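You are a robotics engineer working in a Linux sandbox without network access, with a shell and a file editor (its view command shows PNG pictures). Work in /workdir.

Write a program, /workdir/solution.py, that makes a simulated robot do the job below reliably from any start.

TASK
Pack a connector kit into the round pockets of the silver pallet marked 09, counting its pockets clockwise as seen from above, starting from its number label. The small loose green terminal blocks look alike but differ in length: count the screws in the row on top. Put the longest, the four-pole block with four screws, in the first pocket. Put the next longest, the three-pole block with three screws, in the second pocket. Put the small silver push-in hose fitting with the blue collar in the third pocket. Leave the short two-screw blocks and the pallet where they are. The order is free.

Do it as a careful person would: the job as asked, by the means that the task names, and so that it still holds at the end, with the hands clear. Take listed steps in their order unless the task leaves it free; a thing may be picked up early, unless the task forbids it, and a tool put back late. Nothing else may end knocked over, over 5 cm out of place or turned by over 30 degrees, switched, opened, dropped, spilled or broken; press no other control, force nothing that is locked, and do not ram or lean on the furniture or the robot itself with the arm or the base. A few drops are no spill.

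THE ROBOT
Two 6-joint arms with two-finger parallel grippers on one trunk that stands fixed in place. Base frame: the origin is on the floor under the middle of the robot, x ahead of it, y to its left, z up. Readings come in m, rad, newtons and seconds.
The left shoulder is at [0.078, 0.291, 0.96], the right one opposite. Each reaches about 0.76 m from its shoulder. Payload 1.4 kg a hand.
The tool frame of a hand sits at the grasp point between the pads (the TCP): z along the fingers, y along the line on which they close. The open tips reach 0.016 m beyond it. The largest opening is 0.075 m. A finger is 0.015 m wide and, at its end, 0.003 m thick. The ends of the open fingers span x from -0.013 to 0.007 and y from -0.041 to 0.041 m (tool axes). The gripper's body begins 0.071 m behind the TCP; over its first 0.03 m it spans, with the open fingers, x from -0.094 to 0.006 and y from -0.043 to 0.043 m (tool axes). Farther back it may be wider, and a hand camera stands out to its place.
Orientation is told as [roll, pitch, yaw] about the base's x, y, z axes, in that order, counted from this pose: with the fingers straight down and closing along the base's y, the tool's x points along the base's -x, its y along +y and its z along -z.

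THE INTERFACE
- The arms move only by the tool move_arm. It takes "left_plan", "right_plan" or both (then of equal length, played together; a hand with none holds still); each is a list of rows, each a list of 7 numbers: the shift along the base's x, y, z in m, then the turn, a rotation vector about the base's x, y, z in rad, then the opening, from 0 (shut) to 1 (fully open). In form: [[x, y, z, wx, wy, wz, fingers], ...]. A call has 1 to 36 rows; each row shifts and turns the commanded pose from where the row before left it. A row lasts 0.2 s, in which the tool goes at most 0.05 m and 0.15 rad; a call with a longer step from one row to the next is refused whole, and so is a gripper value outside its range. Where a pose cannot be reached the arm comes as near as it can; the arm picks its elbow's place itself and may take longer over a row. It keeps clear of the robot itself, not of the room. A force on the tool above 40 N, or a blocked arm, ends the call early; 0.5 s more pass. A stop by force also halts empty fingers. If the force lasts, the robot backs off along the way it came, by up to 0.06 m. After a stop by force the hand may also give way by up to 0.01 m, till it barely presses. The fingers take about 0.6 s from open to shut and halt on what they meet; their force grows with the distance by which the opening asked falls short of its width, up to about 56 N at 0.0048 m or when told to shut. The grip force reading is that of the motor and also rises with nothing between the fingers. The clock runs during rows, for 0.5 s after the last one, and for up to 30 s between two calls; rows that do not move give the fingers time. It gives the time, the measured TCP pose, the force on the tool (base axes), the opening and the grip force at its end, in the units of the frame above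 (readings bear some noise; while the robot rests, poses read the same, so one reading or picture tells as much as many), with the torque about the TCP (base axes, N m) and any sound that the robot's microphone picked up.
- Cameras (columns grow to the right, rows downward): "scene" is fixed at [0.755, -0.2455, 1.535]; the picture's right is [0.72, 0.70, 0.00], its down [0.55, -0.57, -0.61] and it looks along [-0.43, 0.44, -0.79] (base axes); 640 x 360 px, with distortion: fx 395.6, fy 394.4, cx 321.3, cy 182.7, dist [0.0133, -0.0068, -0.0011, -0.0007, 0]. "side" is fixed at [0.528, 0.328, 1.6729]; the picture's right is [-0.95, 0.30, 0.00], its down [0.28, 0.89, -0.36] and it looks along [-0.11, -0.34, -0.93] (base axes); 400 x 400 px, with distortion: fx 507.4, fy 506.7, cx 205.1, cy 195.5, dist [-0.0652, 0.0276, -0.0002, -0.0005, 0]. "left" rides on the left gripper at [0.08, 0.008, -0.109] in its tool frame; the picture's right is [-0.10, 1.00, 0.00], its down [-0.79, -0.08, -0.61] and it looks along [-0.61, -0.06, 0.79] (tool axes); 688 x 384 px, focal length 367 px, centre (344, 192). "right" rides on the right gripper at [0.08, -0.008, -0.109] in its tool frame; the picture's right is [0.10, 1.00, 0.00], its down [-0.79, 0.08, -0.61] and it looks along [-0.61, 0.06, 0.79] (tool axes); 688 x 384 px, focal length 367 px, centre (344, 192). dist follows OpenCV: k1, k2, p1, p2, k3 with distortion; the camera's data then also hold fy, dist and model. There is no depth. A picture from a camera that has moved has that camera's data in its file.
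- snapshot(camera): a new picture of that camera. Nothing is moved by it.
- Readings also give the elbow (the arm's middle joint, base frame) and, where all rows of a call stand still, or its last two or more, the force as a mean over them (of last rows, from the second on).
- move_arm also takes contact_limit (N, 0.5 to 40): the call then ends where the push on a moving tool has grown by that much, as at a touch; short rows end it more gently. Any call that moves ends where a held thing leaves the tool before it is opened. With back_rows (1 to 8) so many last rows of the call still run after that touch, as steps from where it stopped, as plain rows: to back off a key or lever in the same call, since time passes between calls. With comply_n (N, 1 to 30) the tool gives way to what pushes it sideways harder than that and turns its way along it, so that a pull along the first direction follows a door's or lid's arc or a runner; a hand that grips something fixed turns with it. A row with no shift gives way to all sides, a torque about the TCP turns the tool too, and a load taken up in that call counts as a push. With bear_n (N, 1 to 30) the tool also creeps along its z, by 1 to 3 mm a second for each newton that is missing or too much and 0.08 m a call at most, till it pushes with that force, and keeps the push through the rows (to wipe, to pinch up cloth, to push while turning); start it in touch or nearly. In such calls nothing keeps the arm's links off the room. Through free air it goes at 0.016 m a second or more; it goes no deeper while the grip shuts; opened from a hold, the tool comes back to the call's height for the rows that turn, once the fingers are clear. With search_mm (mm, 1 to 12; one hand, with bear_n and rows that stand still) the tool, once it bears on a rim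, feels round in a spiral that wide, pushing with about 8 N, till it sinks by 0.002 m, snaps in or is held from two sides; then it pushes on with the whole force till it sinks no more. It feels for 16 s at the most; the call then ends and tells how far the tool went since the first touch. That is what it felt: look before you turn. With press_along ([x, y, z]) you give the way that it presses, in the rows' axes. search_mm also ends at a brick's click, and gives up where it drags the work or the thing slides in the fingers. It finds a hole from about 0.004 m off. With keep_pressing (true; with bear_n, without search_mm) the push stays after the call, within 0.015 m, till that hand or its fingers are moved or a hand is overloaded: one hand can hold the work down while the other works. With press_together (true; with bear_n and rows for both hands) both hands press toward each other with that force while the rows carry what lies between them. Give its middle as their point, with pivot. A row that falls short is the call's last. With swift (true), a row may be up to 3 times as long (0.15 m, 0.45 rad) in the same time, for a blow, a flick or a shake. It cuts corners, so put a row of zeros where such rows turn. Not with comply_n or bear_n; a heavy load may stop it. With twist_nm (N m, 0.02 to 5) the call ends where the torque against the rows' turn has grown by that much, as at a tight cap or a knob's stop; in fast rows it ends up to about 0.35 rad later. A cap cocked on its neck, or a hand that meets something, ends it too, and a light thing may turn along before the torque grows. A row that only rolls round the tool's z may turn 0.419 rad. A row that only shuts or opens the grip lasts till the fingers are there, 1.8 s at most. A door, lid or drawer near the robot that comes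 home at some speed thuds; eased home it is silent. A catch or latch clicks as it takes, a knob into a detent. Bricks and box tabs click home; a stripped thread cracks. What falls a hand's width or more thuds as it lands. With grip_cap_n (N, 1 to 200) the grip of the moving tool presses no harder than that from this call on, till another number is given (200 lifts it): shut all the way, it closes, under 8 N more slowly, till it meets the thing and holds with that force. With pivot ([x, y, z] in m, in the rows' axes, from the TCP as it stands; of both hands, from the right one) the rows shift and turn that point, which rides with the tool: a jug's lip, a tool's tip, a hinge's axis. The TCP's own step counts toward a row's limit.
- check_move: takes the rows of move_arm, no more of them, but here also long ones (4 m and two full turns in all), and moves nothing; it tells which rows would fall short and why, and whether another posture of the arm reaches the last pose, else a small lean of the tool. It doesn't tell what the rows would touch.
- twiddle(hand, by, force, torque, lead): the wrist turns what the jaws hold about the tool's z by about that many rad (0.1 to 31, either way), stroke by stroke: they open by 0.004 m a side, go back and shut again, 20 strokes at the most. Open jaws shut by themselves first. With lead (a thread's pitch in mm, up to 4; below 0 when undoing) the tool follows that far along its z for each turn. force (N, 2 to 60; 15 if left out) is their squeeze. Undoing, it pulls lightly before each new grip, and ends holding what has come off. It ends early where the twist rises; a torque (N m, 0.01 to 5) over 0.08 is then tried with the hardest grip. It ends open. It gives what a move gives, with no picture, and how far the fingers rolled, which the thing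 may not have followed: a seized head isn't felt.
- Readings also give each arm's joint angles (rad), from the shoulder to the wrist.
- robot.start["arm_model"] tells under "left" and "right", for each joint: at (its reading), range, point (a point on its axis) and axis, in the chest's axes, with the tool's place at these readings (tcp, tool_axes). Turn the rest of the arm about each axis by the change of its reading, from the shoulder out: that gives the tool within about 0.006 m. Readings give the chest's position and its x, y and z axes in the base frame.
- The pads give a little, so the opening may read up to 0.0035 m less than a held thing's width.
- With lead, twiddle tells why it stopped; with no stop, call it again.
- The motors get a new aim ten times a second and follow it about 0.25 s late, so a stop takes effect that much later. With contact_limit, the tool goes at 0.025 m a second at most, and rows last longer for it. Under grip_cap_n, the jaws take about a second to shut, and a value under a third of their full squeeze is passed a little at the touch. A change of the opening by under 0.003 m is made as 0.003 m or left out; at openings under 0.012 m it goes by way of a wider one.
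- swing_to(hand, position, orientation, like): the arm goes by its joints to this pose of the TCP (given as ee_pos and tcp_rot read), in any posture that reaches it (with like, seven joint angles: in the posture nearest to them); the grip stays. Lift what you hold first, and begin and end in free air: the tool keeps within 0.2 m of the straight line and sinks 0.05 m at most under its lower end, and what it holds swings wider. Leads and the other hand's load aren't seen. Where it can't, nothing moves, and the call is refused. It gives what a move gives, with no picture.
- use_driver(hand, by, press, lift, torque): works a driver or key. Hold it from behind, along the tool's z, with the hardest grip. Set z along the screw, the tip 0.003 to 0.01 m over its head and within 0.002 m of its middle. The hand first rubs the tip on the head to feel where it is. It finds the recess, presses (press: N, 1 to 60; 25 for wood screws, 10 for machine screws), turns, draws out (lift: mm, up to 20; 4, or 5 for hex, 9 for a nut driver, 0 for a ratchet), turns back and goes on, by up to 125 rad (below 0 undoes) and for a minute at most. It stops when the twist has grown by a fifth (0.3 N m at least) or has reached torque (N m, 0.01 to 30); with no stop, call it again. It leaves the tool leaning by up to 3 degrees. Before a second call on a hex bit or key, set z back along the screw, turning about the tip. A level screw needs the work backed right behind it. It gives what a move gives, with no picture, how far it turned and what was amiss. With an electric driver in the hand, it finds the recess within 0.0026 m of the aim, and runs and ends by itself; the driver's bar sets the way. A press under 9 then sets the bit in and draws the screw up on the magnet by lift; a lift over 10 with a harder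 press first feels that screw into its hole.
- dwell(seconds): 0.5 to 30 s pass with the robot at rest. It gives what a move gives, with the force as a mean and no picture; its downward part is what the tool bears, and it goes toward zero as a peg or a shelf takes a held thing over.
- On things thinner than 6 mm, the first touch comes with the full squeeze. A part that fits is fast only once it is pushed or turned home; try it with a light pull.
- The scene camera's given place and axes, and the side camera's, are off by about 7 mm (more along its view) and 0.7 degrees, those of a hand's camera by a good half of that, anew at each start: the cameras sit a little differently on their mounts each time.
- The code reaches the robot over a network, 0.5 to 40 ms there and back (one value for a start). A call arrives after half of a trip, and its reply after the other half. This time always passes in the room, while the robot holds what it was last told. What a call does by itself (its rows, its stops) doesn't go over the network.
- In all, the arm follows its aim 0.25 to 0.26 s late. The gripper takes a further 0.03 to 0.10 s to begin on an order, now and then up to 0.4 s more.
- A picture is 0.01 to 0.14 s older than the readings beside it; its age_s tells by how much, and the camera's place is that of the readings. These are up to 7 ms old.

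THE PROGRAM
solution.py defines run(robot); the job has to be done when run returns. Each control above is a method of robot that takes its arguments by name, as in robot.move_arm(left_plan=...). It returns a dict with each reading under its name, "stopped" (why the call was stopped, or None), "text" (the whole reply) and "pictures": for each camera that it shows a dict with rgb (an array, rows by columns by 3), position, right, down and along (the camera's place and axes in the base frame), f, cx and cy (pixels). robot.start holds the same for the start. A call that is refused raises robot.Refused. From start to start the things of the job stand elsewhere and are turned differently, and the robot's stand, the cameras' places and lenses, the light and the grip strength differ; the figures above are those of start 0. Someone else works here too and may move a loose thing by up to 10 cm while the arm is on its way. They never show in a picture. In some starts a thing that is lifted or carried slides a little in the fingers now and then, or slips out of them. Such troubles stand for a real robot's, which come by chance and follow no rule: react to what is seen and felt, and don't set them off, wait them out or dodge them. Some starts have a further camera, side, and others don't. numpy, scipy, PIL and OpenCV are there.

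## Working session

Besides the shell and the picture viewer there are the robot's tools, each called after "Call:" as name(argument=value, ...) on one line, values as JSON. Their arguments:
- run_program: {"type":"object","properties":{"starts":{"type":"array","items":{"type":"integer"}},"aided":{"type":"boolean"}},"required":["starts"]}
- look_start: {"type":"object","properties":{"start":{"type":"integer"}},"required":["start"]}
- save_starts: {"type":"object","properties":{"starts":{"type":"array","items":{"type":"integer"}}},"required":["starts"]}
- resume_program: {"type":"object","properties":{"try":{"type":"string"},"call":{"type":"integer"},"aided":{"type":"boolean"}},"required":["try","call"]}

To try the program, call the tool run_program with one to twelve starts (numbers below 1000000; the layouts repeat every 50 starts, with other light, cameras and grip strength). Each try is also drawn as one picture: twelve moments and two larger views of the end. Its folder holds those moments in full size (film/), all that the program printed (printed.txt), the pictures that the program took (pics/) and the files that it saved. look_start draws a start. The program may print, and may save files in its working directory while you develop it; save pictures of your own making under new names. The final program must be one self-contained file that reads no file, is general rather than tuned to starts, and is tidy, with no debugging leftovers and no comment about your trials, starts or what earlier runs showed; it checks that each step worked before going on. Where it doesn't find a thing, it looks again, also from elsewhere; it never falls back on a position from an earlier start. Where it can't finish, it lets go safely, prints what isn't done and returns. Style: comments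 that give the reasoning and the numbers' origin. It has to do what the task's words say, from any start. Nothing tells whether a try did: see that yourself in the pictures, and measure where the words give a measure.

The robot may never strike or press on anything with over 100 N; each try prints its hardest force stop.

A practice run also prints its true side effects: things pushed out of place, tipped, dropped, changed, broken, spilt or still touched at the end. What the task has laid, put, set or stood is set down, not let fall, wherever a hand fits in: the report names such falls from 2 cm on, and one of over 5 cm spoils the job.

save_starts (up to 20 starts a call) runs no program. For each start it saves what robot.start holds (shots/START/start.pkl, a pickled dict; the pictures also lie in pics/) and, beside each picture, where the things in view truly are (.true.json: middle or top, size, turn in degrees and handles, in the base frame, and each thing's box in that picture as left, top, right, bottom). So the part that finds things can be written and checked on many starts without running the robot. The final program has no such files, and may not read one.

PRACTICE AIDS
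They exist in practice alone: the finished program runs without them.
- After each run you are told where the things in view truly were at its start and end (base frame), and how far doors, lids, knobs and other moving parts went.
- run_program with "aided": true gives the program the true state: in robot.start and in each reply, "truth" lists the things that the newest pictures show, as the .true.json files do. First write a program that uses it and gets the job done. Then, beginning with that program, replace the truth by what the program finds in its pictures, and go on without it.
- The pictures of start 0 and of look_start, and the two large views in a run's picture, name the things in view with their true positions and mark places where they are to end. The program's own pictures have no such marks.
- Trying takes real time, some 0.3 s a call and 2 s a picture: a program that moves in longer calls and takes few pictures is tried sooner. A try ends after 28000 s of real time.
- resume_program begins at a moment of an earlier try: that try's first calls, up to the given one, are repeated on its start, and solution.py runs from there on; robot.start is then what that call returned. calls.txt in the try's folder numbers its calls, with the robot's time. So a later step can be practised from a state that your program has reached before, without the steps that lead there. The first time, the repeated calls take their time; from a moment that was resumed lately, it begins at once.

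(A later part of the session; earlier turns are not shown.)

```bash
cd /workdir && cat src/e_arm.py src/f_world.py src/g_plan.py
```

```text
# --------------------------------------------------------------- moving an arm
# A pose is (x, y, z, yaw, pitch, bank) of the true hand; see tool_axes().

# Friction leaves each joint about this far behind its command, which is up to
# 12 mm at the fingers. On long ways the command leads by as much.
JOINT_LAG = np.array([0.007, 0.013, 0.011, 0.009, 0.007, 0.005])
ROW_TIME, MAX_ROWS, MAX_SHIFT, MAX_TURN = 0.2, 36, 0.045, 0.135  # a tenth inside the interface's limits
FAST, CARRYING, SLOW = 0.16, 0.10, 0.03  # top speeds in m/s
SPARE_REACH = 0.012  # keeps the elbow 0.5 rad from straight; nearer than 0.35 the hand may sag by 30 mm
GRIP_FORCE = 25  # N; ample for parts of a few grams, and the pads barely give


class Setback(Exception):
    """A step didn't work; the job goes on from a fresh look."""


def pose_of(point, axes):
    yaw, bank = np.arctan2(-axes[0, 1], axes[1, 1]), np.arcsin(axes[2, 1])
    return np.r_[point, yaw, np.arctan2(-axes[2, 0], -axes[2, 2]), bank]


def shifted(pose, step):
    return pose + np.r_[step, 0, 0, 0]


def raised(pose, height):
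    return shifted(pose, height * UP)


def way_length(steps):
    """A radian of turn counts as 0.25 m of way."""
    return np.linalg.norm(steps * np.repeat([1, 0.25], 3), axis=-1)


def eased(length, speed):
    """How much of a way lies behind after each row; the speed peaks at 1.5 times its mean."""
    time = np.linspace(0, 1, int(1.5 * length / (speed * ROW_TIME)) + 3)[1:]
    return (3 - 2 * time) * time**2


class Arm:
    def __init__(self, robot, belief, hand):
        self.robot, self.belief, self.hand = robot, belief, hand
        self.reply = robot.start
        self.aim = self.reading
        self.play = 0.0  # where the base joint stands within its backlash
        self.opening = 1.0
        self.sighted = False  # whether the camera's mount has been measured
        self.reset_aim()

    @property
    def reading(self):
        axes = Rotation.from_euler("xyz", self.reply[f"{self.hand}_tcp_rot"]).as_matrix() @ DOWN
        return inverse(self.hand, np.array(self.reply[f"{self.hand}_ee_pos"]), axes)

    @property
    def gap(self):
        return self.reply[f"{self.hand}_finger_gap"]

    @property
    def q(self):
        return self.reading - [self.play, 0, 0, 0, 0, 0]

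    @property
    def offsets(self):
        return self.belief[self.hand][:6]

    @property
    def pose(self):
        return pose_of(*forward(self.hand, self.q + self.offsets))

    def joints_for(self, pose):
        q = inverse(self.hand, pose[:3], tool_axes(*pose[3:]), JOINT_LOW[2] + self.offsets[2])
        return np.clip(q - self.offsets, JOINT_LOW, JOINT_HIGH)

    def drawn_in(self, pose, spare):
        """Pose itself if the hand gets there and by spare beyond it, else one that lies so much nearer."""
        outward = rot_z(heading(self.hand, pose)) @ [spare, 0, 0]
        q = self.joints_for(shifted(pose, outward))
        return shifted(pose_of(*forward(self.hand, q + self.offsets)), -outward)

    def reaches(self, pose, spare):
        return way_length(wrap(self.drawn_in(pose, spare) - pose)) < 1e-4

    def note(self, reply):
        before, self.reply = self.reading, reply
        travel = self.reading - before
        self.play = np.clip(self.play + travel[0], -BASE_PLAY, BASE_PLAY)
        self.belief.drift(self.hand, travel)

    def reset_aim(self):
        """Rows shift a command that can't be read; this sets it to where the arm stands."""
        self.aim = self.reading
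        place, orientation, joints = (np.array(self.reply[f"{self.hand}_{name}"]).tolist()
                                      for name in ("ee_pos", "tcp_rot", "joint angles"))
        with contextlib.suppress(self.robot.Refused):
            self.note(self.robot.swing_to(hand=self.hand, position=place, orientation=orientation, like=joints))

    def send(self, aims, **options):
        """Commands these joint angles, one row after the other."""
        frames = [forward(self.hand, q) for q in (self.aim, *aims)]
        rows = []
        for (point, axes), (next_point, next_axes) in zip(frames, frames[1:]):
            step = np.r_[next_point - point, rotvec(next_axes @ axes.T)]
            pieces = 1 + int(max(np.linalg.norm(step[:3]) / MAX_SHIFT, np.linalg.norm(step[3:]) / MAX_TURN))
            rows += [[*(step / pieces).tolist(), self.opening]] * pieces
        for first in range(0, len(rows), MAX_ROWS):
            try:
                self.note(self.robot.move_arm(**{f"{self.hand}_plan": rows[first:first + MAX_ROWS]}, **options))
                trouble = self.reply["stopped"] or ("out of reach" in self.reply["text"] and "out of reach")
            except self.robot.Refused as refusal:
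                trouble = f"refused ({refusal})"
            if trouble:
                self.reset_aim()
                raise Setback(f"the {self.hand} arm was stopped: {trouble}")
        self.aim = aims[-1]

    def follow(self, poses, speed):
        """Goes along straight pieces through these poses; it ends some 3 mm off, at worst 10."""
        poses = np.array([self.pose, *poses])
        # The elbow would race as the arm straightens, so its turn is paced like one of the hand.
        bends = abs(np.diff([self.joints_for(pose)[2] for pose in poses]))
        marks = np.r_[0, np.cumsum(np.maximum(way_length(np.diff(poses, axis=0)), 0.25 * bends))]
        way = eased(marks[-1], speed) * marks[-1]
        aims, last, lead = [], self.q, self.aim - self.q
        for pose in np.array([np.interp(way, marks, column) for column in poses.T]).T:
            goal = self.joints_for(pose)
            # The lead swings over within some 3 mrad after a joint turns round.
            lead = np.clip(lead + 10 * (goal - last), -JOINT_LAG, JOINT_LAG)
            aims.append(goal + lead)
            last = goal
        self.send(aims + aims[-1:])

    def shift(self, step):
        """Shifts the command and keeps its turn. Friction may swallow such a step, but never adds to it."""
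        point, axes = forward(self.hand, self.aim)
        aims = [inverse(self.hand, point + share * step, axes, JOINT_LOW[2])
                for share in eased(np.linalg.norm(step), SLOW)]
        self.send(aims + aims[-1:])

    def approach(self, pose):
        self.shift(pose[:3] - self.pose[:3])

    def lower_to(self, pose, tolerance):
        """Goes down by what is lacking, until the hand is at pose or rests on something."""
        idle = 0.0  # command that gave no motion, and so only presses
        for _ in range(4):
            lack = self.pose[2] - pose[2]
            if lack < tolerance or idle > 0.005:
                break
            self.approach(pose)
            idle = idle + lack if self.pose[2] - pose[2] > 0.7 * lack else 0.0
        # With 3 mm less lead, friction holds the hand still while the fingers move.
        self.shift(UP * (idle + 0.003))

    def set_gap(self, gap):
        """Moves only the fingers; the rows give them time, as they may begin 0.5 s late."""
        opening = min(gap / FULL_GAP, 1.0)
        if opening != self.opening:
            self.opening = opening
            self.send([self.aim] * 3, grip_cap_n=GRIP_FORCE)

    def snapshot(self):
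        picture = self.robot.snapshot(camera=self.hand)["pictures"][self.hand]
        return View(self.hand, picture, self.play, self.gap)


# --------------------------------------------------- what is known of the bench

MAP_CELL = 0.005
FARTHEST_SIGHT = 0.46  # beyond it a pole is under 4 px long, and specks on the boards pass for parts
FARTHEST_PART = 0.77  # from an arm's root; no fingertip gets down to the bench beyond it
CAMERA_RADIUS = 0.013  # of the hand camera's housing


def hand_points(gap):
    """Points that span the fingers and the gripper's body, in the tool frame, as specified."""
    edges = 1e-3 * np.array([[6.5, 1.5, 15.8], [-5, 1.5, 15.8], [6.5, 6, 0], [-18, 6, 0], [6.5, 12, -20],
                             [-15, 12, -20], [-36, 6, -20], [6.5, 20, -40], [-25, 20, -40], [-55, 6, -40]])
    body = [[x, y, -0.071] for x in np.linspace(-0.094, 0.006, 5) for y in np.linspace(-0.043, 0.043, 5)]
    return np.vstack([*both_fingers(edges, gap), body])


class World:
    def __init__(self, belief):
        self.belief = belief
        self.parts = []  # the loose ones
        self.packed = {}  # name: shape, of those seen in their own pockets
        self.decoys = []  # parts seen from afar that a close look didn't bear out
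        self.bare = np.zeros([len(np.arange(*limits, MAP_CELL)) for limits in WORK_AREA.T[::-1]], bool)

    @property
    def pallet(self):
        return self.belief["pallet"]

    def pocket(self, name):
        return place_points(np.r_[POCKETS[KIT[name]], 0], self.pallet, POCKET_FLOOR)

    def named(self, name):
        """The loose parts that were taken for that one, those seen best first."""
        parts = [part for part in self.parts if part.shape.name == name]
        return sorted(parts, key=lambda part: (not part.is_sure, not part.whole, part.distance))

    def count_as_packed(self, shape, offset):
        """Notes a part that lies so far from its pocket's middle, if all of it is inside the rim."""
        if offset + shape.radius < POCKET_RADIUS + 0.001:
            self.packed[shape.name] = shape
            pocket = self.pocket(shape.name)
            self.parts = [part for part in self.parts if np.linalg.norm(part.place - pocket) > POCKET_RADIUS]

    def pocket_offset(self, view, shape):
        """What offset_in_pocket() gives for a part's own pocket; None if the view doesn't show all of that."""
        camera, pocket = self.belief.camera(view), self.pocket(shape.name)
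        room = pocket + np.vstack([circle(POCKET_RADIUS, 12), circle(0.012, 12) + UP * shape.size[2]])
        if sample(camera.clear_field(), camera.project(room)).min() < 0.5:
            return None
        return offset_in_pocket(camera, shape, self.pallet, pocket)

    def loose_parts(self, camera):
        """The parts that a view shows, less the packed ones and what can't be a loose one."""
        packed = [self.pocket(name) + UP * shape.painted[:, 2].mean() for name, shape in self.packed.items()]
        parts = []
        for blob in find_blobs(camera):
            if blob.alone and all(np.linalg.norm(camera.hit(blob.centre, spot[2]) - spot) > 0.025 for spot in packed):
                parts.append(identify(camera, blob, self.pallet))
        return [part for part in parts if part and self.is_credible(part)]

    def is_credible(self, part):
        if part.distance > FARTHEST_SIGHT or reach(nearer_hand(part.pose), part.pose) > FARTHEST_PART:
            return False
        return part.is_sure or not any(decoy.shape.name == part.shape.name and
                                       np.linalg.norm(decoy.place - part.place) < 0.02 for decoy in self.decoys)

    def take_in(self, view):
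        """Brings the list of parts up to date for all that this view shows; gives those it shows."""
        camera = self.belief.camera(view)
        clear, seen = camera.clear_field(), self.loose_parts(camera)
        for old in list(self.parts):
            new = min(seen, default=None, key=lambda part: np.linalg.norm(part.middle - old.middle))
            apart = np.inf if new is None else np.linalg.norm(new.middle - old.middle)
            if apart < 0.01 + 0.03 * max(old.distance, new.distance if new else 0):
                if old.whole and not new.is_sure and (old.distance < new.distance or not new.whole):
                    seen.remove(new)
                else:
                    self.parts.remove(old)
            else:
                in_view = sample(clear, camera.project(old.middle + box([-0.012] * 3, [0.012] * 3))).min() > 0.5
                on_the_way = camera.hit(camera.project(old.middle), PALLET_TOP)
                behind_pallet = old.floor == BENCH_Z and floor_at(self.pallet, on_the_way) > BENCH_Z
                near = np.linalg.norm(old.middle - camera.place) < min(old.distance + 0.15, FARTHEST_SIGHT - 0.05)
                if in_view and near and not behind_pallet:
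                    self.parts.remove(old)
        self.parts += seen
        self.map_bench(camera, [part for part in seen if part.shape.name in KIT and part.floor == BENCH_Z])
        return seen

    def map_bench(self, camera, parts):
        """Bare bench is what can be reached from round these parts without crossing an edge."""
        smooth = np.hypot(*edge_directions(camera.view.gray, 1.5)) < 0.45
        smooth = cv2.erode(np.uint8(smooth * camera.clear_field()), None)
        labels = cv2.connectedComponents(smooth, connectivity=4)[1]
        for part in parts:
            pixels = camera.project(place_points(circle(0.03, 24), part.pose, BENCH_Z))
            around = map_coordinates(labels, pixels.T[::-1], order=0)
            if np.count_nonzero(around) >= 8:
                region = labels == np.bincount(around[around > 0]).argmax()
                self.bare |= top_view(camera, np.float32(region), BENCH_Z, MAP_CELL) > 0.5

    def free_spots(self, part):
        """Places for setting that part down: 45 mm inside the bare bench, and clear of all else."""
        room = cv2.distanceTransform(np.uint8(self.bare), cv2.DIST_L2, 5) * MAP_CELL
        spots = WORK_AREA[0] + 3 * MAP_CELL * np.argwhere(room[::3, ::3] >= 0.045)[:, ::-1]
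        return spots[self.ground(spots, 0.055, part) == BENCH_Z]

    def ground(self, points, margin, without=None):
        """The height of what lies under each point, with all things widened by margin."""
        local = seen_from(self.pallet, points)
        on_pallet = ((local > PALLET_FOOT[0] - margin) & (local < PALLET_FOOT[1] + margin)).all(1)
        height = np.where(on_pallet, PALLET_TOP, BENCH_Z)
        height[np.linalg.norm(local[:, None] - POCKETS, axis=2).min(1) < POCKET_RADIUS - margin] = POCKET_FLOOR
        things = [(part.place, part.shape) for part in self.parts if part is not without]
        for place, shape in things + [(self.pocket(name), shape) for name, shape in self.packed.items()]:
            near = np.linalg.norm(points[:, :2] - place[:2], axis=1) < shape.radius + margin
            height[near] = np.maximum(height[near], place[2] + shape.size[2])
        return height

    def clearance(self, hand, pose, gap, margin, without=None, load=None):
        """How high the hand, its camera and what it holds are above the things under them."""
        axes = tool_axes(*pose[3:])
        camera = axes @ (MOUNT[hand][0] + self.belief[hand][6:9])
        points = [hand_points(gap) @ axes.T, camera + circle(CAMERA_RADIUS, 6) - UP * CAMERA_RADIUS]
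        if load is not None:
            points.append(load @ rot_z(pose[3]).T)
        points = pose[:3] + np.vstack(points)
        return (points[:, 2] - self.ground(points, margin, without)).min()

    def route(self, arm, goal, height, load=None):
        """The straight way to goal, drawn in where it's far, raised where it's under height over something."""
        start = arm.pose
        poses = np.linspace(start, goal, int(way_length(goal - start) / 0.008) + 2)
        poses = np.array([start, *(arm.drawn_in(pose, SPARE_REACH) for pose in poses[1:-1]), goal])
        needed = np.array([pose[2] + height - self.clearance(arm.hand, pose, arm.gap, 0.015, load=load)
                           for pose in poses])
        # Ramps of 45 degrees lead up to each high stretch and down from it.
        apart = np.linalg.norm(poses[:, None, :2] - poses[None, :, :2], axis=2)
        poses[:, 2] = np.maximum(poses[:, 2], (needed - apart).max(1))
        return [*poses, goal]


# ------------------------------------------------------------ planning a move
# The hand keeps its pitch from picking to setting down, so the part stays level.
# Far places need a steep lean, which brings the camera down near the bench; a
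# part that one arm can't take all the way is passed on over a free spot.

PAD_MIDDLE = np.array([0.0005, 0.0, 0.0095])  # tool frame: middle of the pads' stretch beside a part
TIP = np.array([0.0065, 0.0, 0.0158])  # tool frame: the fingers' lowest corner
TIP_HEIGHT = 0.005  # over the floor at a grip, so that the fingers stay above a pocket's 4 mm rim
LET_GO = 0.008  # how much wider than a part the fingers open to let it go
HOVER = 0.028  # over a grip: the tips clear the 20 mm fitting
EASY_PITCH = np.radians(20)  # here the wedge-shaped fingers point straight down
SLIDE_GAP = 0.02  # of the fingers in a slide: the lower one then hangs below the gripper's body
SLIDE_PRESS = 0.005  # how far below a part's top a slide aims; the soft arm makes a few newtons of it
MOVE_COST = 3.0  # of one pick and put; as much as leaning 26 degrees off the easy pitch


@dataclass(frozen=True)
class Grip:
    """How a part sits in a hand."""
    hand: str
    pitch: float
    twist: float  # the hand's yaw less the part's
    width: float  # of the part between the fingers as it lies
    least_width: float  # once it has turned into line
    ahead: float  # of the TCP, the part's middle
    height: float  # of the TCP over the part's underside

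    def pose(self, place, yaw):
        """The hand's pose that has the middle of the part's underside at place."""
        return np.r_[place + rot_z(yaw) @ [-self.ahead, 0, self.height], yaw, self.pitch, 0]

    def pose_at(self, part):
        return self.pose(part.place, wrap(part.pose[2] + self.twist))

    def load(self, part):
        """The underside of the held part, from the TCP."""
        return circle(part.shape.radius, 6) + [self.ahead, 0, -self.height]


@dataclass
class Move:
    cost: float
    grip: Grip
    gap: float  # of the fingers on the way down to the part
    place: np.ndarray  # where the part is set down: on the bench or in its pocket
    yaw: float  # of the hand there

    @property
    def hand(self):
        return self.grip.hand


@dataclass
class Slide:
    """A fingertip laid on a part draws it along the bench.

    No level grip gets beyond 0.71 m, where the camera under the hand would meet the
    bench. Turned on its side, the hand can lie flatter and reaches 0.05 m farther.
    """
    hand: str
    bank: float
    beyond: float  # the part's middle, the tip
    step: np.ndarray

    def pose_at(self, part):
        toward, side = heading(self.hand, part.pose), np.sign(self.bank)
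        angles = toward - side * np.pi / 2, 0.0, self.bank
        tip = tool_axes(*angles) @ [0.0, -side * (SLIDE_GAP / 2 + 0.002), 0.014]
        return np.r_[part.place + rot_z(toward) @ [self.beyond, 0, part.shape.size[2]] - tip, angles]


@contextlib.contextmanager
def supposed(part, pose):
    """For planning: as if the part lay there on the bench."""
    before = part.pose, part.floor
    part.pose, part.floor = pose, BENCH_Z
    yield
    part.pose, part.floor = before


def grips(hand, part):
    """All ways to grip a part, with their costs."""
    toward = heading(hand, part.pose)
    depth, width, tall = part.shape.size
    if part.is_round:
        ways = [(toward + swing - part.pose[2], width, width, 0.0) for swing in np.radians(np.arange(-45, 46, 15))]
    else:
        # A part that is taken askew turns into line, or is held by two edges. Across the pins is the last resort.
        sides = [(width, depth, width), (depth, width, depth - PINS * bool(part.shape.poles))] * 2
        ways = [(quarter * np.pi / 2 + skew, across * np.cos(skew) + along * abs(np.sin(skew)), least,
                 4.0 * (quarter % 2) + (skew / np.radians(12)) ** 2)
                for quarter, (across, along, least) in enumerate(sides) for skew in np.radians(np.arange(-20, 21, 5))]
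    # The tips have to get under the axis of a fitting that lies.
    tips = tall / 4 if part.shape.name == "fitting" and part.shape.fallen else TIP_HEIGHT
    for twist, span, least, cost in ways:
        swing = abs(wrap(part.pose[2] + twist - toward))
        if swing < np.radians(75):
            for pitch in np.radians(np.arange(8, 58, 2)):
                axes = tool_axes(0, pitch)
                grip = Grip(hand, pitch, twist, span, least, (axes @ PAD_MIDDLE)[0], tips - (axes @ TIP)[2])
                yield MOVE_COST + cost + ((pitch - EASY_PITCH) / np.radians(15)) ** 2 + 0.2 * swing**2, grip


@dataclass
class Planner:
    world: World
    arms: dict
    failed: list  # (hand, pose) of the grips that didn't work
    spare: float  # of the arm's reach
    room: float  # between the part and each finger, on the way down
    margin: float  # round all other things

    def fits(self, hand, pose, part, gap):
        """Whether the arm reaches pose from above and touches nothing there."""
        arm = self.arms[hand]
        return (arm.reaches(pose, self.spare) and arm.reaches(raised(pose, HOVER), self.spare)
                and self.world.clearance(hand, pose, gap, self.margin, without=part) > 0)

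    def failures_like(self, grip, part):
        return sum(hand == grip.hand and way_length(pose - grip.pose_at(part)) < 0.025 for hand, pose in self.failed)

    def set_down_yaw(self, grip, part, place):
        """A yaw at which the hand can set the part down at place, or None."""
        # On the bench, the part is left turned so that it suits both arms.
        wish = np.mean([heading(hand, place) for hand in (HANDS if place[2] == BENCH_Z else [grip.hand])])
        yaws = wish + np.radians(sorted(range(-40, 41, 10), key=abs))
        gap = grip.width + LET_GO
        return next((yaw for yaw in yaws if self.fits(grip.hand, grip.pose(place, yaw), part, gap)), None)

    def single(self, hand, part, place):
        """The easiest move of that hand, or None."""
        options = [(cost + 2 * self.failures_like(grip, part), grip) for cost, grip in grips(hand, part)]
        hopeless = set()
        for cost, grip in sorted(options, key=lambda option: option[0]):
            gap = grip.width + 2 * self.room
            if grip.pitch not in hopeless and self.fits(hand, grip.pose_at(part), part, gap):
                yaw = self.set_down_yaw(grip, part, place)
                if yaw is not None:
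                    return Move(cost, grip, gap, place, yaw)
                hopeless.add(grip.pitch)
        return None

    def relay(self, hand, part, pocket):
        """The move to a free spot from which the other hand can finish, with the cost of both."""
        other, = set(HANDS) - {hand}

        def effort(spot):  # within 0.5 m of an arm's root, the reach costs nothing
            strain = sum(max(reach(hand, spot) - 0.5, 0) ** 2 for hand in HANDS)
            return 100 * strain + np.linalg.norm(spot - part.pose[:2])

        for spot in sorted(self.world.free_spots(part), key=effort)[:40:4]:
            first = self.single(hand, part, np.r_[spot, BENCH_Z])
            if first:
                with supposed(part, np.r_[spot, first.yaw - first.grip.twist]):
                    second = self.single(other, part, pocket)
                if second:
                    return replace(first, cost=first.cost + second.cost)
        return None

    def best(self, part, hands):
        pocket = self.world.pocket(part.shape.name)
        moves = [move for hand in hands if (move := self.single(hand, part, pocket))]
        if all(move.cost > 2 * MOVE_COST for move in moves):
            moves += [move for hand in hands if (move := self.relay(hand, part, pocket))]
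        return min(moves, default=None, key=lambda move: move.cost)

    def slide(self, part):
        """A slide toward the nearer arm, to where the part can be gripped; or None."""
        hand = nearer_hand(part.pose)
        shares = np.linspace(0, 1, 9)[:, None]
        for length, swing in itertools.product((0.07, 0.05, 0.03), (0.0, 0.4, -0.4)):
            step = rot_z(heading(hand, part.pose) + swing) @ [-length, 0, 0]
            if self.world.ground(part.place + shares[1:] * step, part.shape.radius, part).max() > BENCH_Z:
                continue
            with supposed(part, part.pose + step):
                if not self.best(part, HANDS):
                    continue
            for beyond, bank, side in itertools.product((0.005, 0.0), np.radians(np.arange(50, 71, 2)), (1, -1)):
                slide = Slide(hand, side * bank, beyond, step)
                pressed = raised(slide.pose_at(part), -SLIDE_PRESS)
                if all(self.fits(hand, shifted(pressed, way), part, SLIDE_GAP) for way in shares * step):
                    return slide
        return None
```

```bash
cd /workdir && cat src/h_job.py src/z_dev.py
```

```text
# --------------------------------------------------------------------- the job

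SIGHT = np.array([-0.40, 0.0, 0.9165])  # tool frame: from the camera to what shows just beyond the fingertips
# Points to look at in a search, for the left arm; the right one has them mirrored.
# A view takes in some 0.2 m ahead and 0.6 m across.
SEARCH_POINTS = [(0.52, 0.14), (0.64, 0.14), (0.56, -0.02), (0.44, 0.08), (0.56, 0.30), (0.70, 0.24), (0.44, 0.28)]
# Spare reach, finger room and margin: a plan has the first of these that allows one.
# The hand comes down within 3 mm, so the last is the least that is safe.
ALLOWANCES = [(SPARE_REACH, 0.009, 0.005), (0.006, 0.009, 0.005), (0.006, 0.005, 0.002)]
MAX_STEPS = 30  # a kit takes at most six moves; the rest is for setbacks


class GiveUp(Exception):
    """The job can't be finished."""


class Job:
    def __init__(self, robot):
        self.belief = Belief()
        self.world = World(self.belief)
        self.arms = {hand: Arm(robot, self.belief, hand) for hand in HANDS}
        self.failed_grips = []
        self.planners = [Planner(self.world, self.arms, self.failed_grips, *allowance) for allowance in ALLOWANCES]
        self.parked = set()
        self.calibrated = set()
        self.lost = set()  # parts that a whole search didn't find
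        self.held = None  # (part, grip) while a hand holds something

    # ---- getting about

    def travel(self, arm, goal, height=0.025):
        """A held part goes low, so that it would not fall far."""
        if self.held:
            part, grip = self.held
            arm.follow(self.world.route(arm, goal, 0.012, grip.load(part)), CARRYING)
        else:
            arm.follow(self.world.route(arm, goal, height), FAST)

    def park(self, hand):
        """Takes a hand high and to its own side, out of the other arm's way."""
        if hand not in self.parked:
            self.travel(self.arms[hand], np.array([0.30, 0.47 * SIDE[hand], 1.0, 0.6 * SIDE[hand], 0.2, 0]))
            self.parked.add(hand)

    def use(self, hand):
        """Only one arm is out at a time."""
        for other in set(HANDS) - {hand}:
            self.park(other)
        self.parked.discard(hand)
        return self.arms[hand]

    def hands_by_readiness(self):
        return sorted(HANDS, key=lambda hand: hand in self.parked)

    def look(self, hand, point, distance, swing=0.0):
        """A view of point, as steep as the arm's reach allows, and from farther off if need be."""
        arm = self.use(hand)
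        yaw = heading(hand, point) + swing
        for away, pitch in itertools.product(distance * 1.1 ** np.arange(12), np.radians(np.arange(6, 43, 3))):
            pose = np.r_[point - tool_axes(yaw, pitch) @ (MOUNT[hand][0] + away * SIGHT), yaw, pitch, 0]
            if arm.reaches(pose, SPARE_REACH) and self.world.clearance(hand, pose, FULL_GAP, 0.015) > 0.025:
                break
        self.travel(arm, pose)
        if not self.held:
            arm.set_gap(FULL_GAP)
        view = arm.snapshot()
        if not arm.sighted:
            arm.sighted = sight_fingers(self.belief, view)
        return view

    def search_views(self, z, distance):
        """Each arm looks at a few points in its turn; the second round is from another angle."""
        hands = self.hands_by_readiness()
        for swing, points, hand in itertools.product((0.0, 0.4), (SEARCH_POINTS[:3], SEARCH_POINTS[3:]), hands):
            for x, y in points:
                yield self.look(hand, np.array([x, y * SIDE[hand], z]), distance, swing * SIDE[hand])

    # ---- finding the pallet

    def look_at_pallet(self, hand, distance, swing=0.0):
        return self.look(hand, np.r_[self.world.pallet[:2], PALLET_TOP], distance, swing)

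    def adopt_pallet(self, view):
        """Takes the pallet from this view, if three rims and the label are plain to see."""
        trial = copy.deepcopy(self.belief)
        trial.restart("pallet", guess_pallet(trial.camera(view)))
        if sight_pallet(trial, view) < 80:
            return False
        evidence = label_evidence(trial.camera(view), trial["pallet"])
        if abs(evidence) < 0.25:
            return False
        trial.mean[trial.SLOTS["pallet"][2]] += np.pi * (evidence < 0)
        self.belief.mean, self.belief.cov = trial.mean, trial.cov
        return True

    def find_pallet(self):
        for view in self.search_views(PALLET_TOP, 0.42):
            for swing in (0.0, 0.3):
                guess = guess_pallet(self.belief.camera(view))
                view = self.look(view.hand, np.r_[guess[:2], PALLET_TOP], 0.33, swing)
                if self.adopt_pallet(view):
                    return
        raise GiveUp("the pallet was not found")

    def survey_pallet(self, hand):
        """A view of the whole pallet, which is sought anew if it isn't where it was."""
        for distance, swing in ((0.28, 0.0), (0.36, 0.3)):
            view = self.look_at_pallet(hand, distance, swing)
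            if sight_pallet(self.belief, view) or self.adopt_pallet(view):
                return view
        self.find_pallet()
        return self.look_at_pallet(hand, 0.28)

    def calibrate(self):
        """Views of the pallet from several sides give each arm's errors to about a millimetre."""
        if not self.calibrated:
            self.find_pallet()
        for hand in [hand for hand in self.hands_by_readiness() if hand not in self.calibrated]:
            for distance, swing in ((0.34, 0.0), (0.27, 0.45), (0.27, -0.45), (0.22, 0.0)):
                view = self.look_at_pallet(hand, distance, swing)
                if sight_pallet(self.belief, view):
                    self.world.take_in(view)
            self.calibrated.add(hand)

    # ---- finding parts

    def take_in(self, view):
        sight_pallet(self.belief, view)
        return self.world.take_in(view)

    def find_part(self, name):
        """Looks over the bench, from one place after the other, until such a part shows."""
        views, checked = self.search_views(BENCH_Z, 0.33), []
        while not self.world.named(name):
            # From afar, a block may have been taken for one of another length.
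            doubtful = [part for part in self.world.parts if name != "fitting" and part.shape.colour == "green"
                        and not part.is_sure and all(np.linalg.norm(part.place - spot) > 0.03 for spot in checked)]
            if doubtful:
                checked.append(doubtful[0].place)
                view = self.look(nearer_hand(doubtful[0].pose), doubtful[0].middle, 0.26)
            elif not (view := next(views, None)):
                self.lost.add(name)
                return
            self.take_in(view)

    def examine(self, hand, part):
        """Confirms a part close up and measures it from two sides; gives it as seen now."""
        name, measured = part.shape.name, None
        for swing in (0.35, -0.35, 0.0, 0.7, -0.7):
            # What is not yet known to be a loose part may stand among tall things.
            view = self.look(hand, part.middle, 0.20 if part.is_sure else 0.25, swing * SIDE[hand])
            sight_pallet(self.belief, view)
            if part is measured and sight_part(self.belief, view, part):
                return part
            seen = self.world.take_in(view)
            again = [other for other in seen if other.shape.name == name]
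            if again:
                part = min(again, key=lambda other: np.linalg.norm(other.place - part.place))
                if part.is_sure:
                    measured = part
                    self.belief.restart("part", part.pose)
                    sight_part(self.belief, view, part)
            elif part not in self.world.parts:
                break
        if part in self.world.parts:
            self.world.parts.remove(part)
        if not part.is_sure:
            self.world.decoys.append(part)
        raise Setback(f"the {name} is not where it seemed to be")

    # ---- handling parts

    def pick(self, part, move):
        """Goes down in stages, each aimed by a fresh picture, and lifts the part."""
        grip, arm, name = move.grip, self.arms[move.hand], part.shape.name
        arm.set_gap(move.gap)
        self.travel(arm, raised(grip.pose_at(part), HOVER), 0.010)
        for stage, height in enumerate((0.016, 0.007, 0.001)):
            # Lower down, the fingers and the things behind may hide the part.
            if not sight_part(self.belief, arm.snapshot(), part) and stage == 0:
                raise Setback(f"the {name} is not where it was")
            arm.approach(raised(grip.pose_at(part), height))
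        goal = grip.pose_at(part)
        arm.lower_to(goal, 0.0015)
        pose = arm.pose
        if (abs(seen_from(pose[[0, 1, 3]], goal)) > 0.005).any() or pose[2] > goal[2] + 0.004:
            raise Setback(f"the hand did not get to the {name}")
        self.world.parts.remove(part)
        self.held = part, replace(grip, ahead=seen_from(pose[[0, 1, 3]], part.pose)[0], height=pose[2] - part.floor)
        arm.set_gap(0.0)
        self.check_hold()
        arm.follow([raised(arm.pose, 0.014)], SLOW)
        self.check_hold()

    def draw_in(self, part, slide):
        """Slides a part nearer; the next look tells how far it came along."""
        arm = self.use(slide.hand)
        arm.set_gap(SLIDE_GAP)
        self.travel(arm, raised(slide.pose_at(part), HOVER), 0.010)
        for height in (0.012, 0.002):
            if not sight_part(self.belief, arm.snapshot(), part):
                raise Setback(f"the {part.shape.name} is not where it was")
            arm.approach(raised(slide.pose_at(part), height))
        pressed = raised(slide.pose_at(part), -SLIDE_PRESS)
        arm.approach(pressed)
        arm.follow([shifted(pressed, slide.step)], SLOW)
        part.pose = part.pose + slide.step
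        arm.follow([raised(arm.pose, HOVER)], SLOW)

    def is_holding(self):
        """The pads give by up to 3.5 mm. A pole more or less is 5 mm, so this also checks the count."""
        grip = self.held[1]
        return grip.least_width - 0.004 < self.arms[grip.hand].gap < grip.width + 0.003

    def check_hold(self):
        if not self.is_holding():
            raise Setback(f"the {self.held[0].shape.name} is not in the fingers")

    def put(self, move):
        """Carries the held part to its place, and sets it down there."""
        part, grip = self.held
        arm, place = self.arms[grip.hand], move.place
        self.travel(arm, raised(grip.pose(place, move.yaw), 0.018))
        self.check_hold()
        if place[2] == POCKET_FLOOR:
            # From so low the far rims show as black bands, so nothing dark is masked.
            if not sight_pallet(self.belief, arm.snapshot(), Camera.clear_field):
                if not sight_pallet(self.belief, self.look_at_pallet(grip.hand, 0.20)):
                    raise Setback("the pallet is not where it was")
            place = self.world.pocket(part.shape.name)
        self.set_down(grip.pose(place, move.yaw))

    def set_down(self, pose):
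        arm = self.arms[self.held[1].hand]
        if arm.pose[2] > pose[2] + 0.03:
            self.travel(arm, raised(pose, 0.018))
        # The arm is soft: aiming 1 mm too low only makes sure that the part stands before it is let go.
        for height in (0.010, 0.004, -0.001):
            arm.approach(raised(pose, height))
        arm.lower_to(pose, 0.003)
        self.release()

    def release(self):
        """Opens a little, notes where the part should now be, and leaves upward."""
        part, grip = self.held
        arm = self.arms[grip.hand]
        self.held = None
        pose = arm.pose
        part.pose = np.r_[place_points(np.array([grip.ahead, 0, 0]), pose[[0, 1, 3]])[:2], pose[3] - grip.twist]
        part.floor = floor_at(self.world.pallet, part.pose)
        self.world.parts.append(part)
        arm.set_gap(max(grip.width, arm.gap) + LET_GO)
        arm.follow([raised(arm.pose, HOVER)], SLOW)

    def look_into_pocket(self, hand, shape):
        """Counts a part as packed only if it shows well inside its pocket."""
        self.world.packed.pop(shape.name, None)
        for swing in (0.0, 0.5, -0.5):
            view = self.look(hand, self.world.pocket(shape.name) + 0.01 * UP, 0.21, swing)
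            sight_pallet(self.belief, view)
            offset = self.world.pocket_offset(view, shape)
            if offset is not None:
                self.world.count_as_packed(shape, offset)
            self.world.take_in(view)
            if shape.name in self.world.packed:
                return
        raise Setback(f"the {shape.name} is not in its pocket")

    def recover(self):
        """After a setback: puts back what is still held, and gets the hand up and clear."""
        if self.held:
            part, grip = self.held
            arm = self.arms[grip.hand]
            with contextlib.suppress(Setback):
                arm.send([arm.aim] * 3)  # time for the fingers to shut, if they are empty
                if arm.gap > 0.005:
                    self.travel(arm, raised(grip.pose_at(part), 0.014))
                    self.set_down(grip.pose_at(part))
            if self.held:
                self.release()
        for hand in set(HANDS) - self.parked:
            self.arms[hand].follow([raised(self.arms[hand].pose, HOVER)], SLOW)

    # ---- the whole

    def missing(self):
        """Parts not seen in their pockets. Far pockets come first: the camera would hang over the near ones."""
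        pockets = {name: self.world.pocket(name) for name in KIT if name not in self.world.packed}
        return sorted(pockets, key=lambda name: -reach(nearer_hand(pockets[name]), pockets[name]))

    def plan(self, part, hands):
        """A move, or else a slide, with the widest allowance that gives one."""
        moves = (planner.best(part, hands) for planner in self.planners)
        slides = (planner.slide(part) for planner in self.planners if nearer_hand(part.pose) in hands)
        return next(filter(None, itertools.chain(moves, slides)), None)

    def step(self):
        """Takes one part to its pocket, or to where it is easier to get."""
        for name in self.missing():
            if name not in self.lost:
                self.find_part(name)
        for name in self.missing():
            for part in self.world.named(name):
                plan = self.plan(part, HANDS)
                if plan or not part.is_sure:
                    return self.handle(part, plan.hand if plan else nearer_hand(part.pose))
        raise GiveUp("what is left was not found" if self.lost else "no arm has a clear way to what is left")

    def handle(self, part, hand):
        part = self.examine(hand, part)
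        name = part.shape.name
        if part.floor == POCKET_FLOOR:
            self.world.count_as_packed(part.shape, np.linalg.norm(part.place - self.world.pocket(name)))
        plan = name not in self.world.packed and self.plan(part, [hand])
        if isinstance(plan, Slide):
            self.draw_in(part, plan)
        elif plan:
            self.transfer(part, plan)

    def transfer(self, part, move):
        attempt = move.hand, move.grip.pose_at(part)
        try:
            self.pick(part, move)
            self.put(move)
        except Setback:
            self.failed_grips.append(attempt)
            raise
        if move.place[2] == POCKET_FLOOR:
            self.look_into_pocket(move.hand, part.shape)

    def check_kit(self):
        """A last look at the whole pallet, in case something was moved meanwhile."""
        hand = nearer_hand(self.world.pallet)
        view = self.survey_pallet(hand)
        offsets = {shape: self.world.pocket_offset(view, shape) for shape in self.world.packed.values()}
        for shape, offset in offsets.items():
            if offset is None or offset > POCKET_RADIUS - 0.005:
                self.look_into_pocket(hand, shape)

    def pack(self):
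        shaken = False
        for _ in range(MAX_STEPS):
            try:
                if shaken:
                    self.recover()
                    if self.calibrated:
                        self.world.take_in(self.survey_pallet(self.hands_by_readiness()[0]))
                    shaken = False
                self.calibrate()
                if not self.missing():
                    return self.check_kit()
                self.step()
            except Setback as setback:
                print(f"Setback: {setback}.")
                shaken = True
        raise GiveUp("there were too many setbacks")

    def withdraw(self):
        """Leaves nothing in the hands, and both of them clear."""
        if self.held:
            with contextlib.suppress(Setback):
                self.recover()
        for hand in HANDS * 2:
            with contextlib.suppress(Setback):
                self.park(hand)


def run(robot):
    job = Job(robot)
    try:
        job.pack()
        print("The kit is packed.")
    except GiveUp as reason:
        print(f"Not done, as {reason}. Not packed: {', '.join(job.missing()) or 'nothing, but not checked'}.")
    job.withdraw()


# ---- DEV
import pickle, time as _time, traceback
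np.set_printoptions(precision=1, suppress=True, linewidth=170)
_LOG = []; _TXT = []; _S = {}; _CALLS = []
def _say(*a): _TXT.append(f"{_S.get('t',0):6.1f} " + ' '.join(str(x) for x in a))
def _wrap(owner, name, after):
    old = owner[name] if isinstance(owner, dict) else getattr(owner, name)
    def new(*a, **k):
        r = old(*a, **k); after(r, *a, **k); return r
    if isinstance(owner, dict): owner[name] = new
    else: setattr(owner, name, new)
def _pp(p): return f"{p.shape.name[:3]}{'F'*p.shape.fallen}{'' if p.whole else '?'}({p.pose[0]*1e3:.0f},{p.pose[1]*1e3:.0f},{np.degrees(wrap(p.pose[2])):.0f}°,{p.floor*1e3-780:.0f},d{p.distance*100:.0f})"
def _fo(r, *a): _S['fo'] = f"{r[1]:.0f}/{r[2]} s={r[0].surprise if r[0] else -1:.1f}"
_wrap(globals(), 'fit_outline', _fo)
_wrap(globals(), 'sight_fingers', lambda r, b, v: _say(' fingers', r, _S['fo'], b[v.hand][6:]*1e3))
_wrap(globals(), 'sight_pallet', lambda r, b, v, *a: _say(' pallet', bool(r), _S['fo'], b['pallet']*[1e3,1e3,57.3]) if not _S['fo'].startswith('0/0') else None)
_wrap(globals(), 'label_evidence', lambda r, *a: _say(f' label {r:.2f}'))
_wrap(Fit, 'solve', lambda r, f, *a: _S.update(fit=(f, r)))
def _rel(b, v, p):
    pt, ax = forward(v.hand, v.q + b[v.hand][:6]); yaw = np.arctan2(-ax[0,1], ax[1,1])
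    return np.r_[seen_from(np.r_[pt[:2], yaw], b['part']), pt[2]-p.floor]*1e3
def _sp(r, b, v, p):
    f, e = _S['fit']; _say(' part', r, f"s={f.surprise:.1f} e={np.median(abs(e)):.2f} n={len(e)} bias={f.values[21]:.1f}", _pp(p), 'rel', _rel(b, v, p))
_wrap(globals(), 'sight_part', _sp)
_wrap(World, 'take_in', lambda r, w, v: _say(' seen', *map(_pp, r), '| kept', *[_pp(p) for p in w.parts if p not in r]))
_wrap(World, 'pocket_offset', lambda r, w, v, s: _say(' pocket', s.name, r and round(r*1e3,1)))
_wrap(Planner, 'best', lambda m, s, p, hs: _say('PLAN', s.spare, s.room, _pp(p), hs, m and (m.grip.hand, f'cost {m.cost:.1f} pitch {np.degrees(m.grip.pitch):.0f} twist {np.degrees(wrap(m.grip.twist)):.0f}', m.place*1e3)))
_wrap(Arm, 'follow', lambda r, a, ps, sp: _say(a.hand[0], 'to', ps[-1]*[1e3,1e3,1e3,57.3,57.3,57.3], 'err', (a.pose-ps[-1])*[1e3,1e3,1e3,57.3,57.3,57.3]))
_wrap(Arm, 'approach', lambda r, a, p: _say(a.hand[0], '  app', p[:3]*1e3, 'err', np.r_[seen_from(p[[0,1,3]], a.pose), a.pose[2]-p[2]]*1e3))
_wrap(Arm, 'lower_to', lambda r, a, p, t: _say(a.hand[0], '  LOW', p[:3]*1e3, 'err', np.r_[seen_from(p[[0,1,3]], a.pose), a.pose[2]-p[2]]*1e3, np.degrees(a.pose[3:]-p[3:])))
_wrap(Planner, 'slide', lambda m, s, p: _say('SLIDE', s.spare, s.room, _pp(p), m and (m.hand, np.degrees(m.bank), m.beyond, m.step*1e3)))
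_wrap(Job, 'recover', lambda r, j: _say('RECOVERED'))
_wrap(Arm, 'set_gap', lambda r, a, g: _say(a.hand[0], f'gap {g*1e3:.1f} -> {a.gap*1e3:.1f} z {a.pose[2]*1e3:.1f}') if g < .07 else None)
def _snap(v, a):
    _LOG.append(dict(n=_S['n'], hand=a.hand, play=a.play, gap=a.gap, mean=a.belief.mean.copy(), cov=a.belief.cov.copy(), truth=_S.get('truth')))
    _say(f"SNAP {_S['n']} {a.hand}", *[f"{t['name'][:4]}{np.array(t['centre'])*1e3}" for t in _S.get('truth') or [] if 'centre' in t and t['name'][:4] in ('four','thre','push','conv')])
_wrap(Arm, 'snapshot', _snap)
def _heldlook(j, tag):
    if not j.held or not _S.get('truth'): return
    part, grip = j.held; a = j.arms[grip.hand]; v = a.snapshot(); c = j.belief.camera(v); p = a.pose
    xy = place_points(np.array([grip.ahead, 0, 0]), p[[0, 1, 3]])[:2]
    e = c.project(place_points(part.shape.painted, np.r_[xy, p[3] - grip.twist], p[2] - grip.height)).mean(0)
    x, y = e.round().astype(int); m = v.colour[part.shape.colour][max(y-45,0):y+45, x-45:x+45] > .5
    o = np.argwhere(m).mean(0)[::-1] + [x-45, max(y-45,0)] if m.any() else np.zeros(2)
    _say(' HELD', tag, part.shape.name[:3], o - e, m.sum(), 'believed', np.r_[xy, p[2] - grip.height + part.shape.size[2]/2]*1e3, f'gap {a.gap*1e3:.1f}')
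if HELDLOG := True:
    _wrap(Job, 'check_hold', lambda r, j: _heldlook(j, 'chk'))
    _rl = Job.release
    Job.release = lambda j: (_heldlook(j, 'rel'), _rl(j))
class _Robot:
    def __init__(s, r): s.r = r; s.start = r.start; s.Refused = r.Refused; _S['n'] = 0
    def __getattr__(s, k):
        def f(**kw):
            _S['n'] += 1; r = getattr(s.r, k)(**kw); _S['t'] = r.get('t', _S.get('t', 0)); _S['truth'] = r.get('truth')
            _CALLS.append((k, kw, {a: b for a, b in r.items() if a not in ('pictures',)}))
            if r.get('stopped') or 'out of reach' in r['text']: _say('STOP', r['stopped'], [l for l in r['text'].split('\n') if 'reach' in l or 'sound' in l])
            elif 'sound' in r['text']: _say('SOUND', [l for l in r['text'].split('\n') if 'sound' in l])
            return r
        return f
_run = run
def run(robot):
    t0 = _time.process_time()
    try: (globals().get('experiment') or _run)(_Robot(robot))
    except Exception: print(traceback.format_exc()[-900:])
    if robot.start.get('truth') is not None:
        T = {t['name']: t for t in robot.snapshot(camera='scene')['truth']}; T0 = {t['name']: t for t in robot.start['truth']}
        t = T['conveyor pallet']; y = np.radians(t['yaw']); tp = np.r_[np.array(t['centre'][:2]) + rot_z(y)[:2, :2] @ [-.002, .0073], y]
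        o = []
        for k, p in zip(('four-pole terminal block', 'three-pole terminal block', 'push-in fitting'), POCKETS):
            o.append(f"{k[:4]} {np.linalg.norm(seen_from(tp, T[k]['centre']) - p)*1e3:.1f}/{T[k]['centre'][2]*1e3:.0f}" if k in T else k[:4] + ' ?')
        print('VERDICT', *o)
    open('log.txt', 'w').write('\n'.join(_TXT) + '\n'); pickle.dump(_LOG, open('log.pkl', 'wb')); pickle.dump(_CALLS, open('calls.pkl', 'wb'))
    print(f"t={_S.get('t')} calls={_S['n']} pics={len(_LOG)} cpu={_time.process_time()-t0:.0f}")
```

```bash
cd /workdir && cat replay.py t22.py t26.py t28.py ed.py; ls runs | tail -30
```

```text
import sys,pickle,time,json
from lib import *
import lib
from mont import mont
np.set_printoptions(precision=1,suppress=True,linewidth=170)
def truepallet(T):
    t=T['conveyor pallet'];y=np.radians(t['yaw']);return np.r_[np.array(t['centre'][:2])+rot_z(y)[:2,:2]@[-.002,.0073],y]
def pe(a,b): return np.r_[(a-b)[:2]*1e3,np.degrees(wrap(a[2]-b[2],np.pi))]
def spy():
    o=lib.fit_outline
    def f(*a):
        r=o(*a);spy.last=r;return r
    lib.fit_outline=f
spy()
def last():
    f,h,n=spy.last;return f'{h:.0f}/{n} s={f.surprise if f else -1:.1f}'
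import glob,os
def pics(run): return [f for f in sorted(glob.glob(f'runs/{run}/pics/*.png')) if not os.path.basename(f).startswith('000_')]
def picof(run,n):
    L=pickle.load(open(f'runs/{run}/log.pkl','rb'));i=[l['n'] for l in L].index(n);return pics(run)[i],L[i]
def load(run,n):
    f,l=picof(run,n);j=json.load(open(f[:-4]+'.json'))
    return f,l,j
def state(run,n):
    f,l,j=load(run,n);j['rgb']=cv2.imread(f)[...,::-1].copy()
    for k in ('position','right','down','along'): j[k]=np.array(j[k])
    b=Belief();b.mean=l['mean'].copy();b.cov=l['cov'].copy()
    return b,View(l['hand'],j,l['play'],l['gap']),l
def draw(run,n,fit,outline,out):
    im=cv2.resize(cv2.imread(picof(run,n)[0]),None,fx=2,fy=2,interpolation=cv2.INTER_CUBIC)
    for p in fit.evaluate(outline)[0]: cv2.circle(im,tuple(((p+.25)*2).round().clip(-9999,9999).astype(int).tolist()),2,(0,0,255),-1)
    cv2.imwrite(out,im)
def held(run): 
    return [l['n'] for l in pickle.load(open(f'runs/{run}/log.pkl','rb')) if l['gap']<.0215 and l['gap']>.005]
from replay import *
run=sys.argv[1];ims=[]
for n in map(int,sys.argv[2:]):
    b,v,l=state(run,n);c=b.camera(v);im=cv2.imread(picof(run,n)[0]);big=[]
    for bl in find_blobs(c):
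        p=identify(c,bl,b['pallet']);x,y=bl.centre.round().astype(int)
        if p is None: continue
        pad=cv2.copyMakeBorder(im,40,40,40,40,cv2.BORDER_CONSTANT)
        cr=cv2.resize(pad[y+15:y+65,x+15:x+65],None,fx=5,fy=5,interpolation=cv2.INTER_CUBIC)
        st=cv2.copyMakeBorder(v.colour[bl.colour],40,40,40,40,cv2.BORDER_CONSTANT)[y+15:y+65,x+15:x+65]
        m=cv2.resize(st,None,fx=5,fy=5,interpolation=cv2.INTER_LINEAR)>.4
        cv2.drawContours(cr,cv2.findContours(np.uint8(m),cv2.RETR_LIST,cv2.CHAIN_APPROX_NONE)[0],-1,(0,255,255),1)
        px=(c.project(place_points(p.shape.painted,p.pose,p.floor))-[x-25,y-25]+.5)*5-.5
        cv2.polylines(cr,[cv2.convexHull(px.round().astype(np.int32))],True,(0,0,255),1)
        cv2.putText(cr,f"{n} {p.shape.name[:4]}{'F'*p.shape.fallen} z{p.floor*1e3-780:.0f} d{p.distance*100:.0f} pk{st.max():.1f}",(2,14),0,.5,(0,0,0),3)
        cv2.putText(cr,f"{n} {p.shape.name[:4]}{'F'*p.shape.fallen} z{p.floor*1e3-780:.0f} d{p.distance*100:.0f} pk{st.max():.1f}",(2,14),0,.5,(255,255,255),1);ims.append(cr)
while len(ims)%6: ims.append(np.zeros_like(ims[0]))
cv2.imwrite('v/m.png',np.vstack([np.hstack(ims[i:i+6]) for i in range(0,len(ims),6)]))
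from replay import *
run=sys.argv[1];ims=[]
for n in map(int,sys.argv[2:]):
    b,v,l=state(run,n);c=b.camera(v);im=cv2.imread(picof(run,n)[0])
    sh=next(s for s in SHAPES if s.name=='four-pole block')
    for p in c.project(place_points(sh.painted,b['part'],BENCH_Z)): cv2.circle(im,tuple(p.round().astype(int).tolist()),1,(0,0,255),-1)
    ims.append(im)
cv2.imwrite('v/m.png',np.vstack([np.hstack(ims[i:i+2]) for i in range(0,len(ims),2)]))
from replay import *
def setup(k):
    T={t['name']:t for c in ('scene','side','left','right') if os.path.exists(f'shots/{k}/pics/000_{c}.true.json') for t in json.load(open(f'shots/{k}/pics/000_{c}.true.json'))['things']}
    j=Job.__new__(Job);j.belief=Belief();j.world=World(j.belief);j.arms={}
    for h in HANDS:
        a=Arm.__new__(Arm);a.hand=h;a.belief=j.belief;j.arms[h]=a
    j.failed_grips=[];j.planners=[Planner(j.world,j.arms,j.failed_grips,*a) for a in ALLOWANCES]
    j.belief.restart('pallet',truepallet(T))
    for name,key in (('four-pole block','four-pole terminal block'),('three-pole block','three-pole terminal block'),('fitting','push-in fitting'),('two-pole block','two-pole terminal block')):
        if key in T:
            sh=next(s for s in SHAPES if s.name==name);j.world.parts.append(Part(sh,np.r_[T[key]['centre'][0]+.002,T[key]['centre'][1],0.],BENCH_Z,.2,True))
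    x4=T['four-pole terminal block']['centre'][0]
    xs=WORK_AREA[0,0]+MAP_CELL*np.arange(j.world.bare.shape[1]);j.world.bare[:, (xs>x4-.26)&(xs<x4+.055)]=True
    return j,T
def desc(m):
    if m is None: return 'NONE'
    if isinstance(m,Slide): return f'SLIDE{np.degrees(m.bank):.0f}'
    return f"{m.hand[0]}{np.degrees(m.grip.pitch):.0f}{'R' if m.place[2]==BENCH_Z else ''}"
if __name__=='__main__':
  for k in range(40):
    j,T=setup(k);o=[]
    for name in j.missing():
        p=j.world.named(name)[0];m=j.plan(p,HANDS)
        lv=next((i for i,pl in enumerate(j.planners) if pl.best(p,HANDS)),9)
        o.append(f"{name[:3]}:{desc(m)}{'!'*min(lv,3)}");j.world.parts.remove(p);j.world.packed[name]=p.shape
    print(k,*o,end=' | ')
def sub(f,a,b):
    f='/workdir/src/'+f
    s=open(f).read(); assert s.count(a)==1,(f,a,s.count(a)); open(f,'w').write(s.replace(a,b))
def between(f,a,z,b):
    f='/workdir/src/'+f
    s=open(f).read(); assert s.count(a)==1,(f,a,s.count(a)); i=s.index(a); j=s.index(z,i) if z else len(s); open(f,'w').write(s[:i]+b+s[j:])
011_start3
011_start4
011_start5
011_start6
012_start2
013_start2
014_start1
014_start10
014_start11
014_start12
014_start13
014_start15
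014_start16
014_start17
014_start18
014_start2
014_start25
014_start8
015_start2
016_start2
017_start19
017_start20
017_start23
017_start24
017_start26
017_start27
017_start28
017_start29
017_start30
017_start35
```

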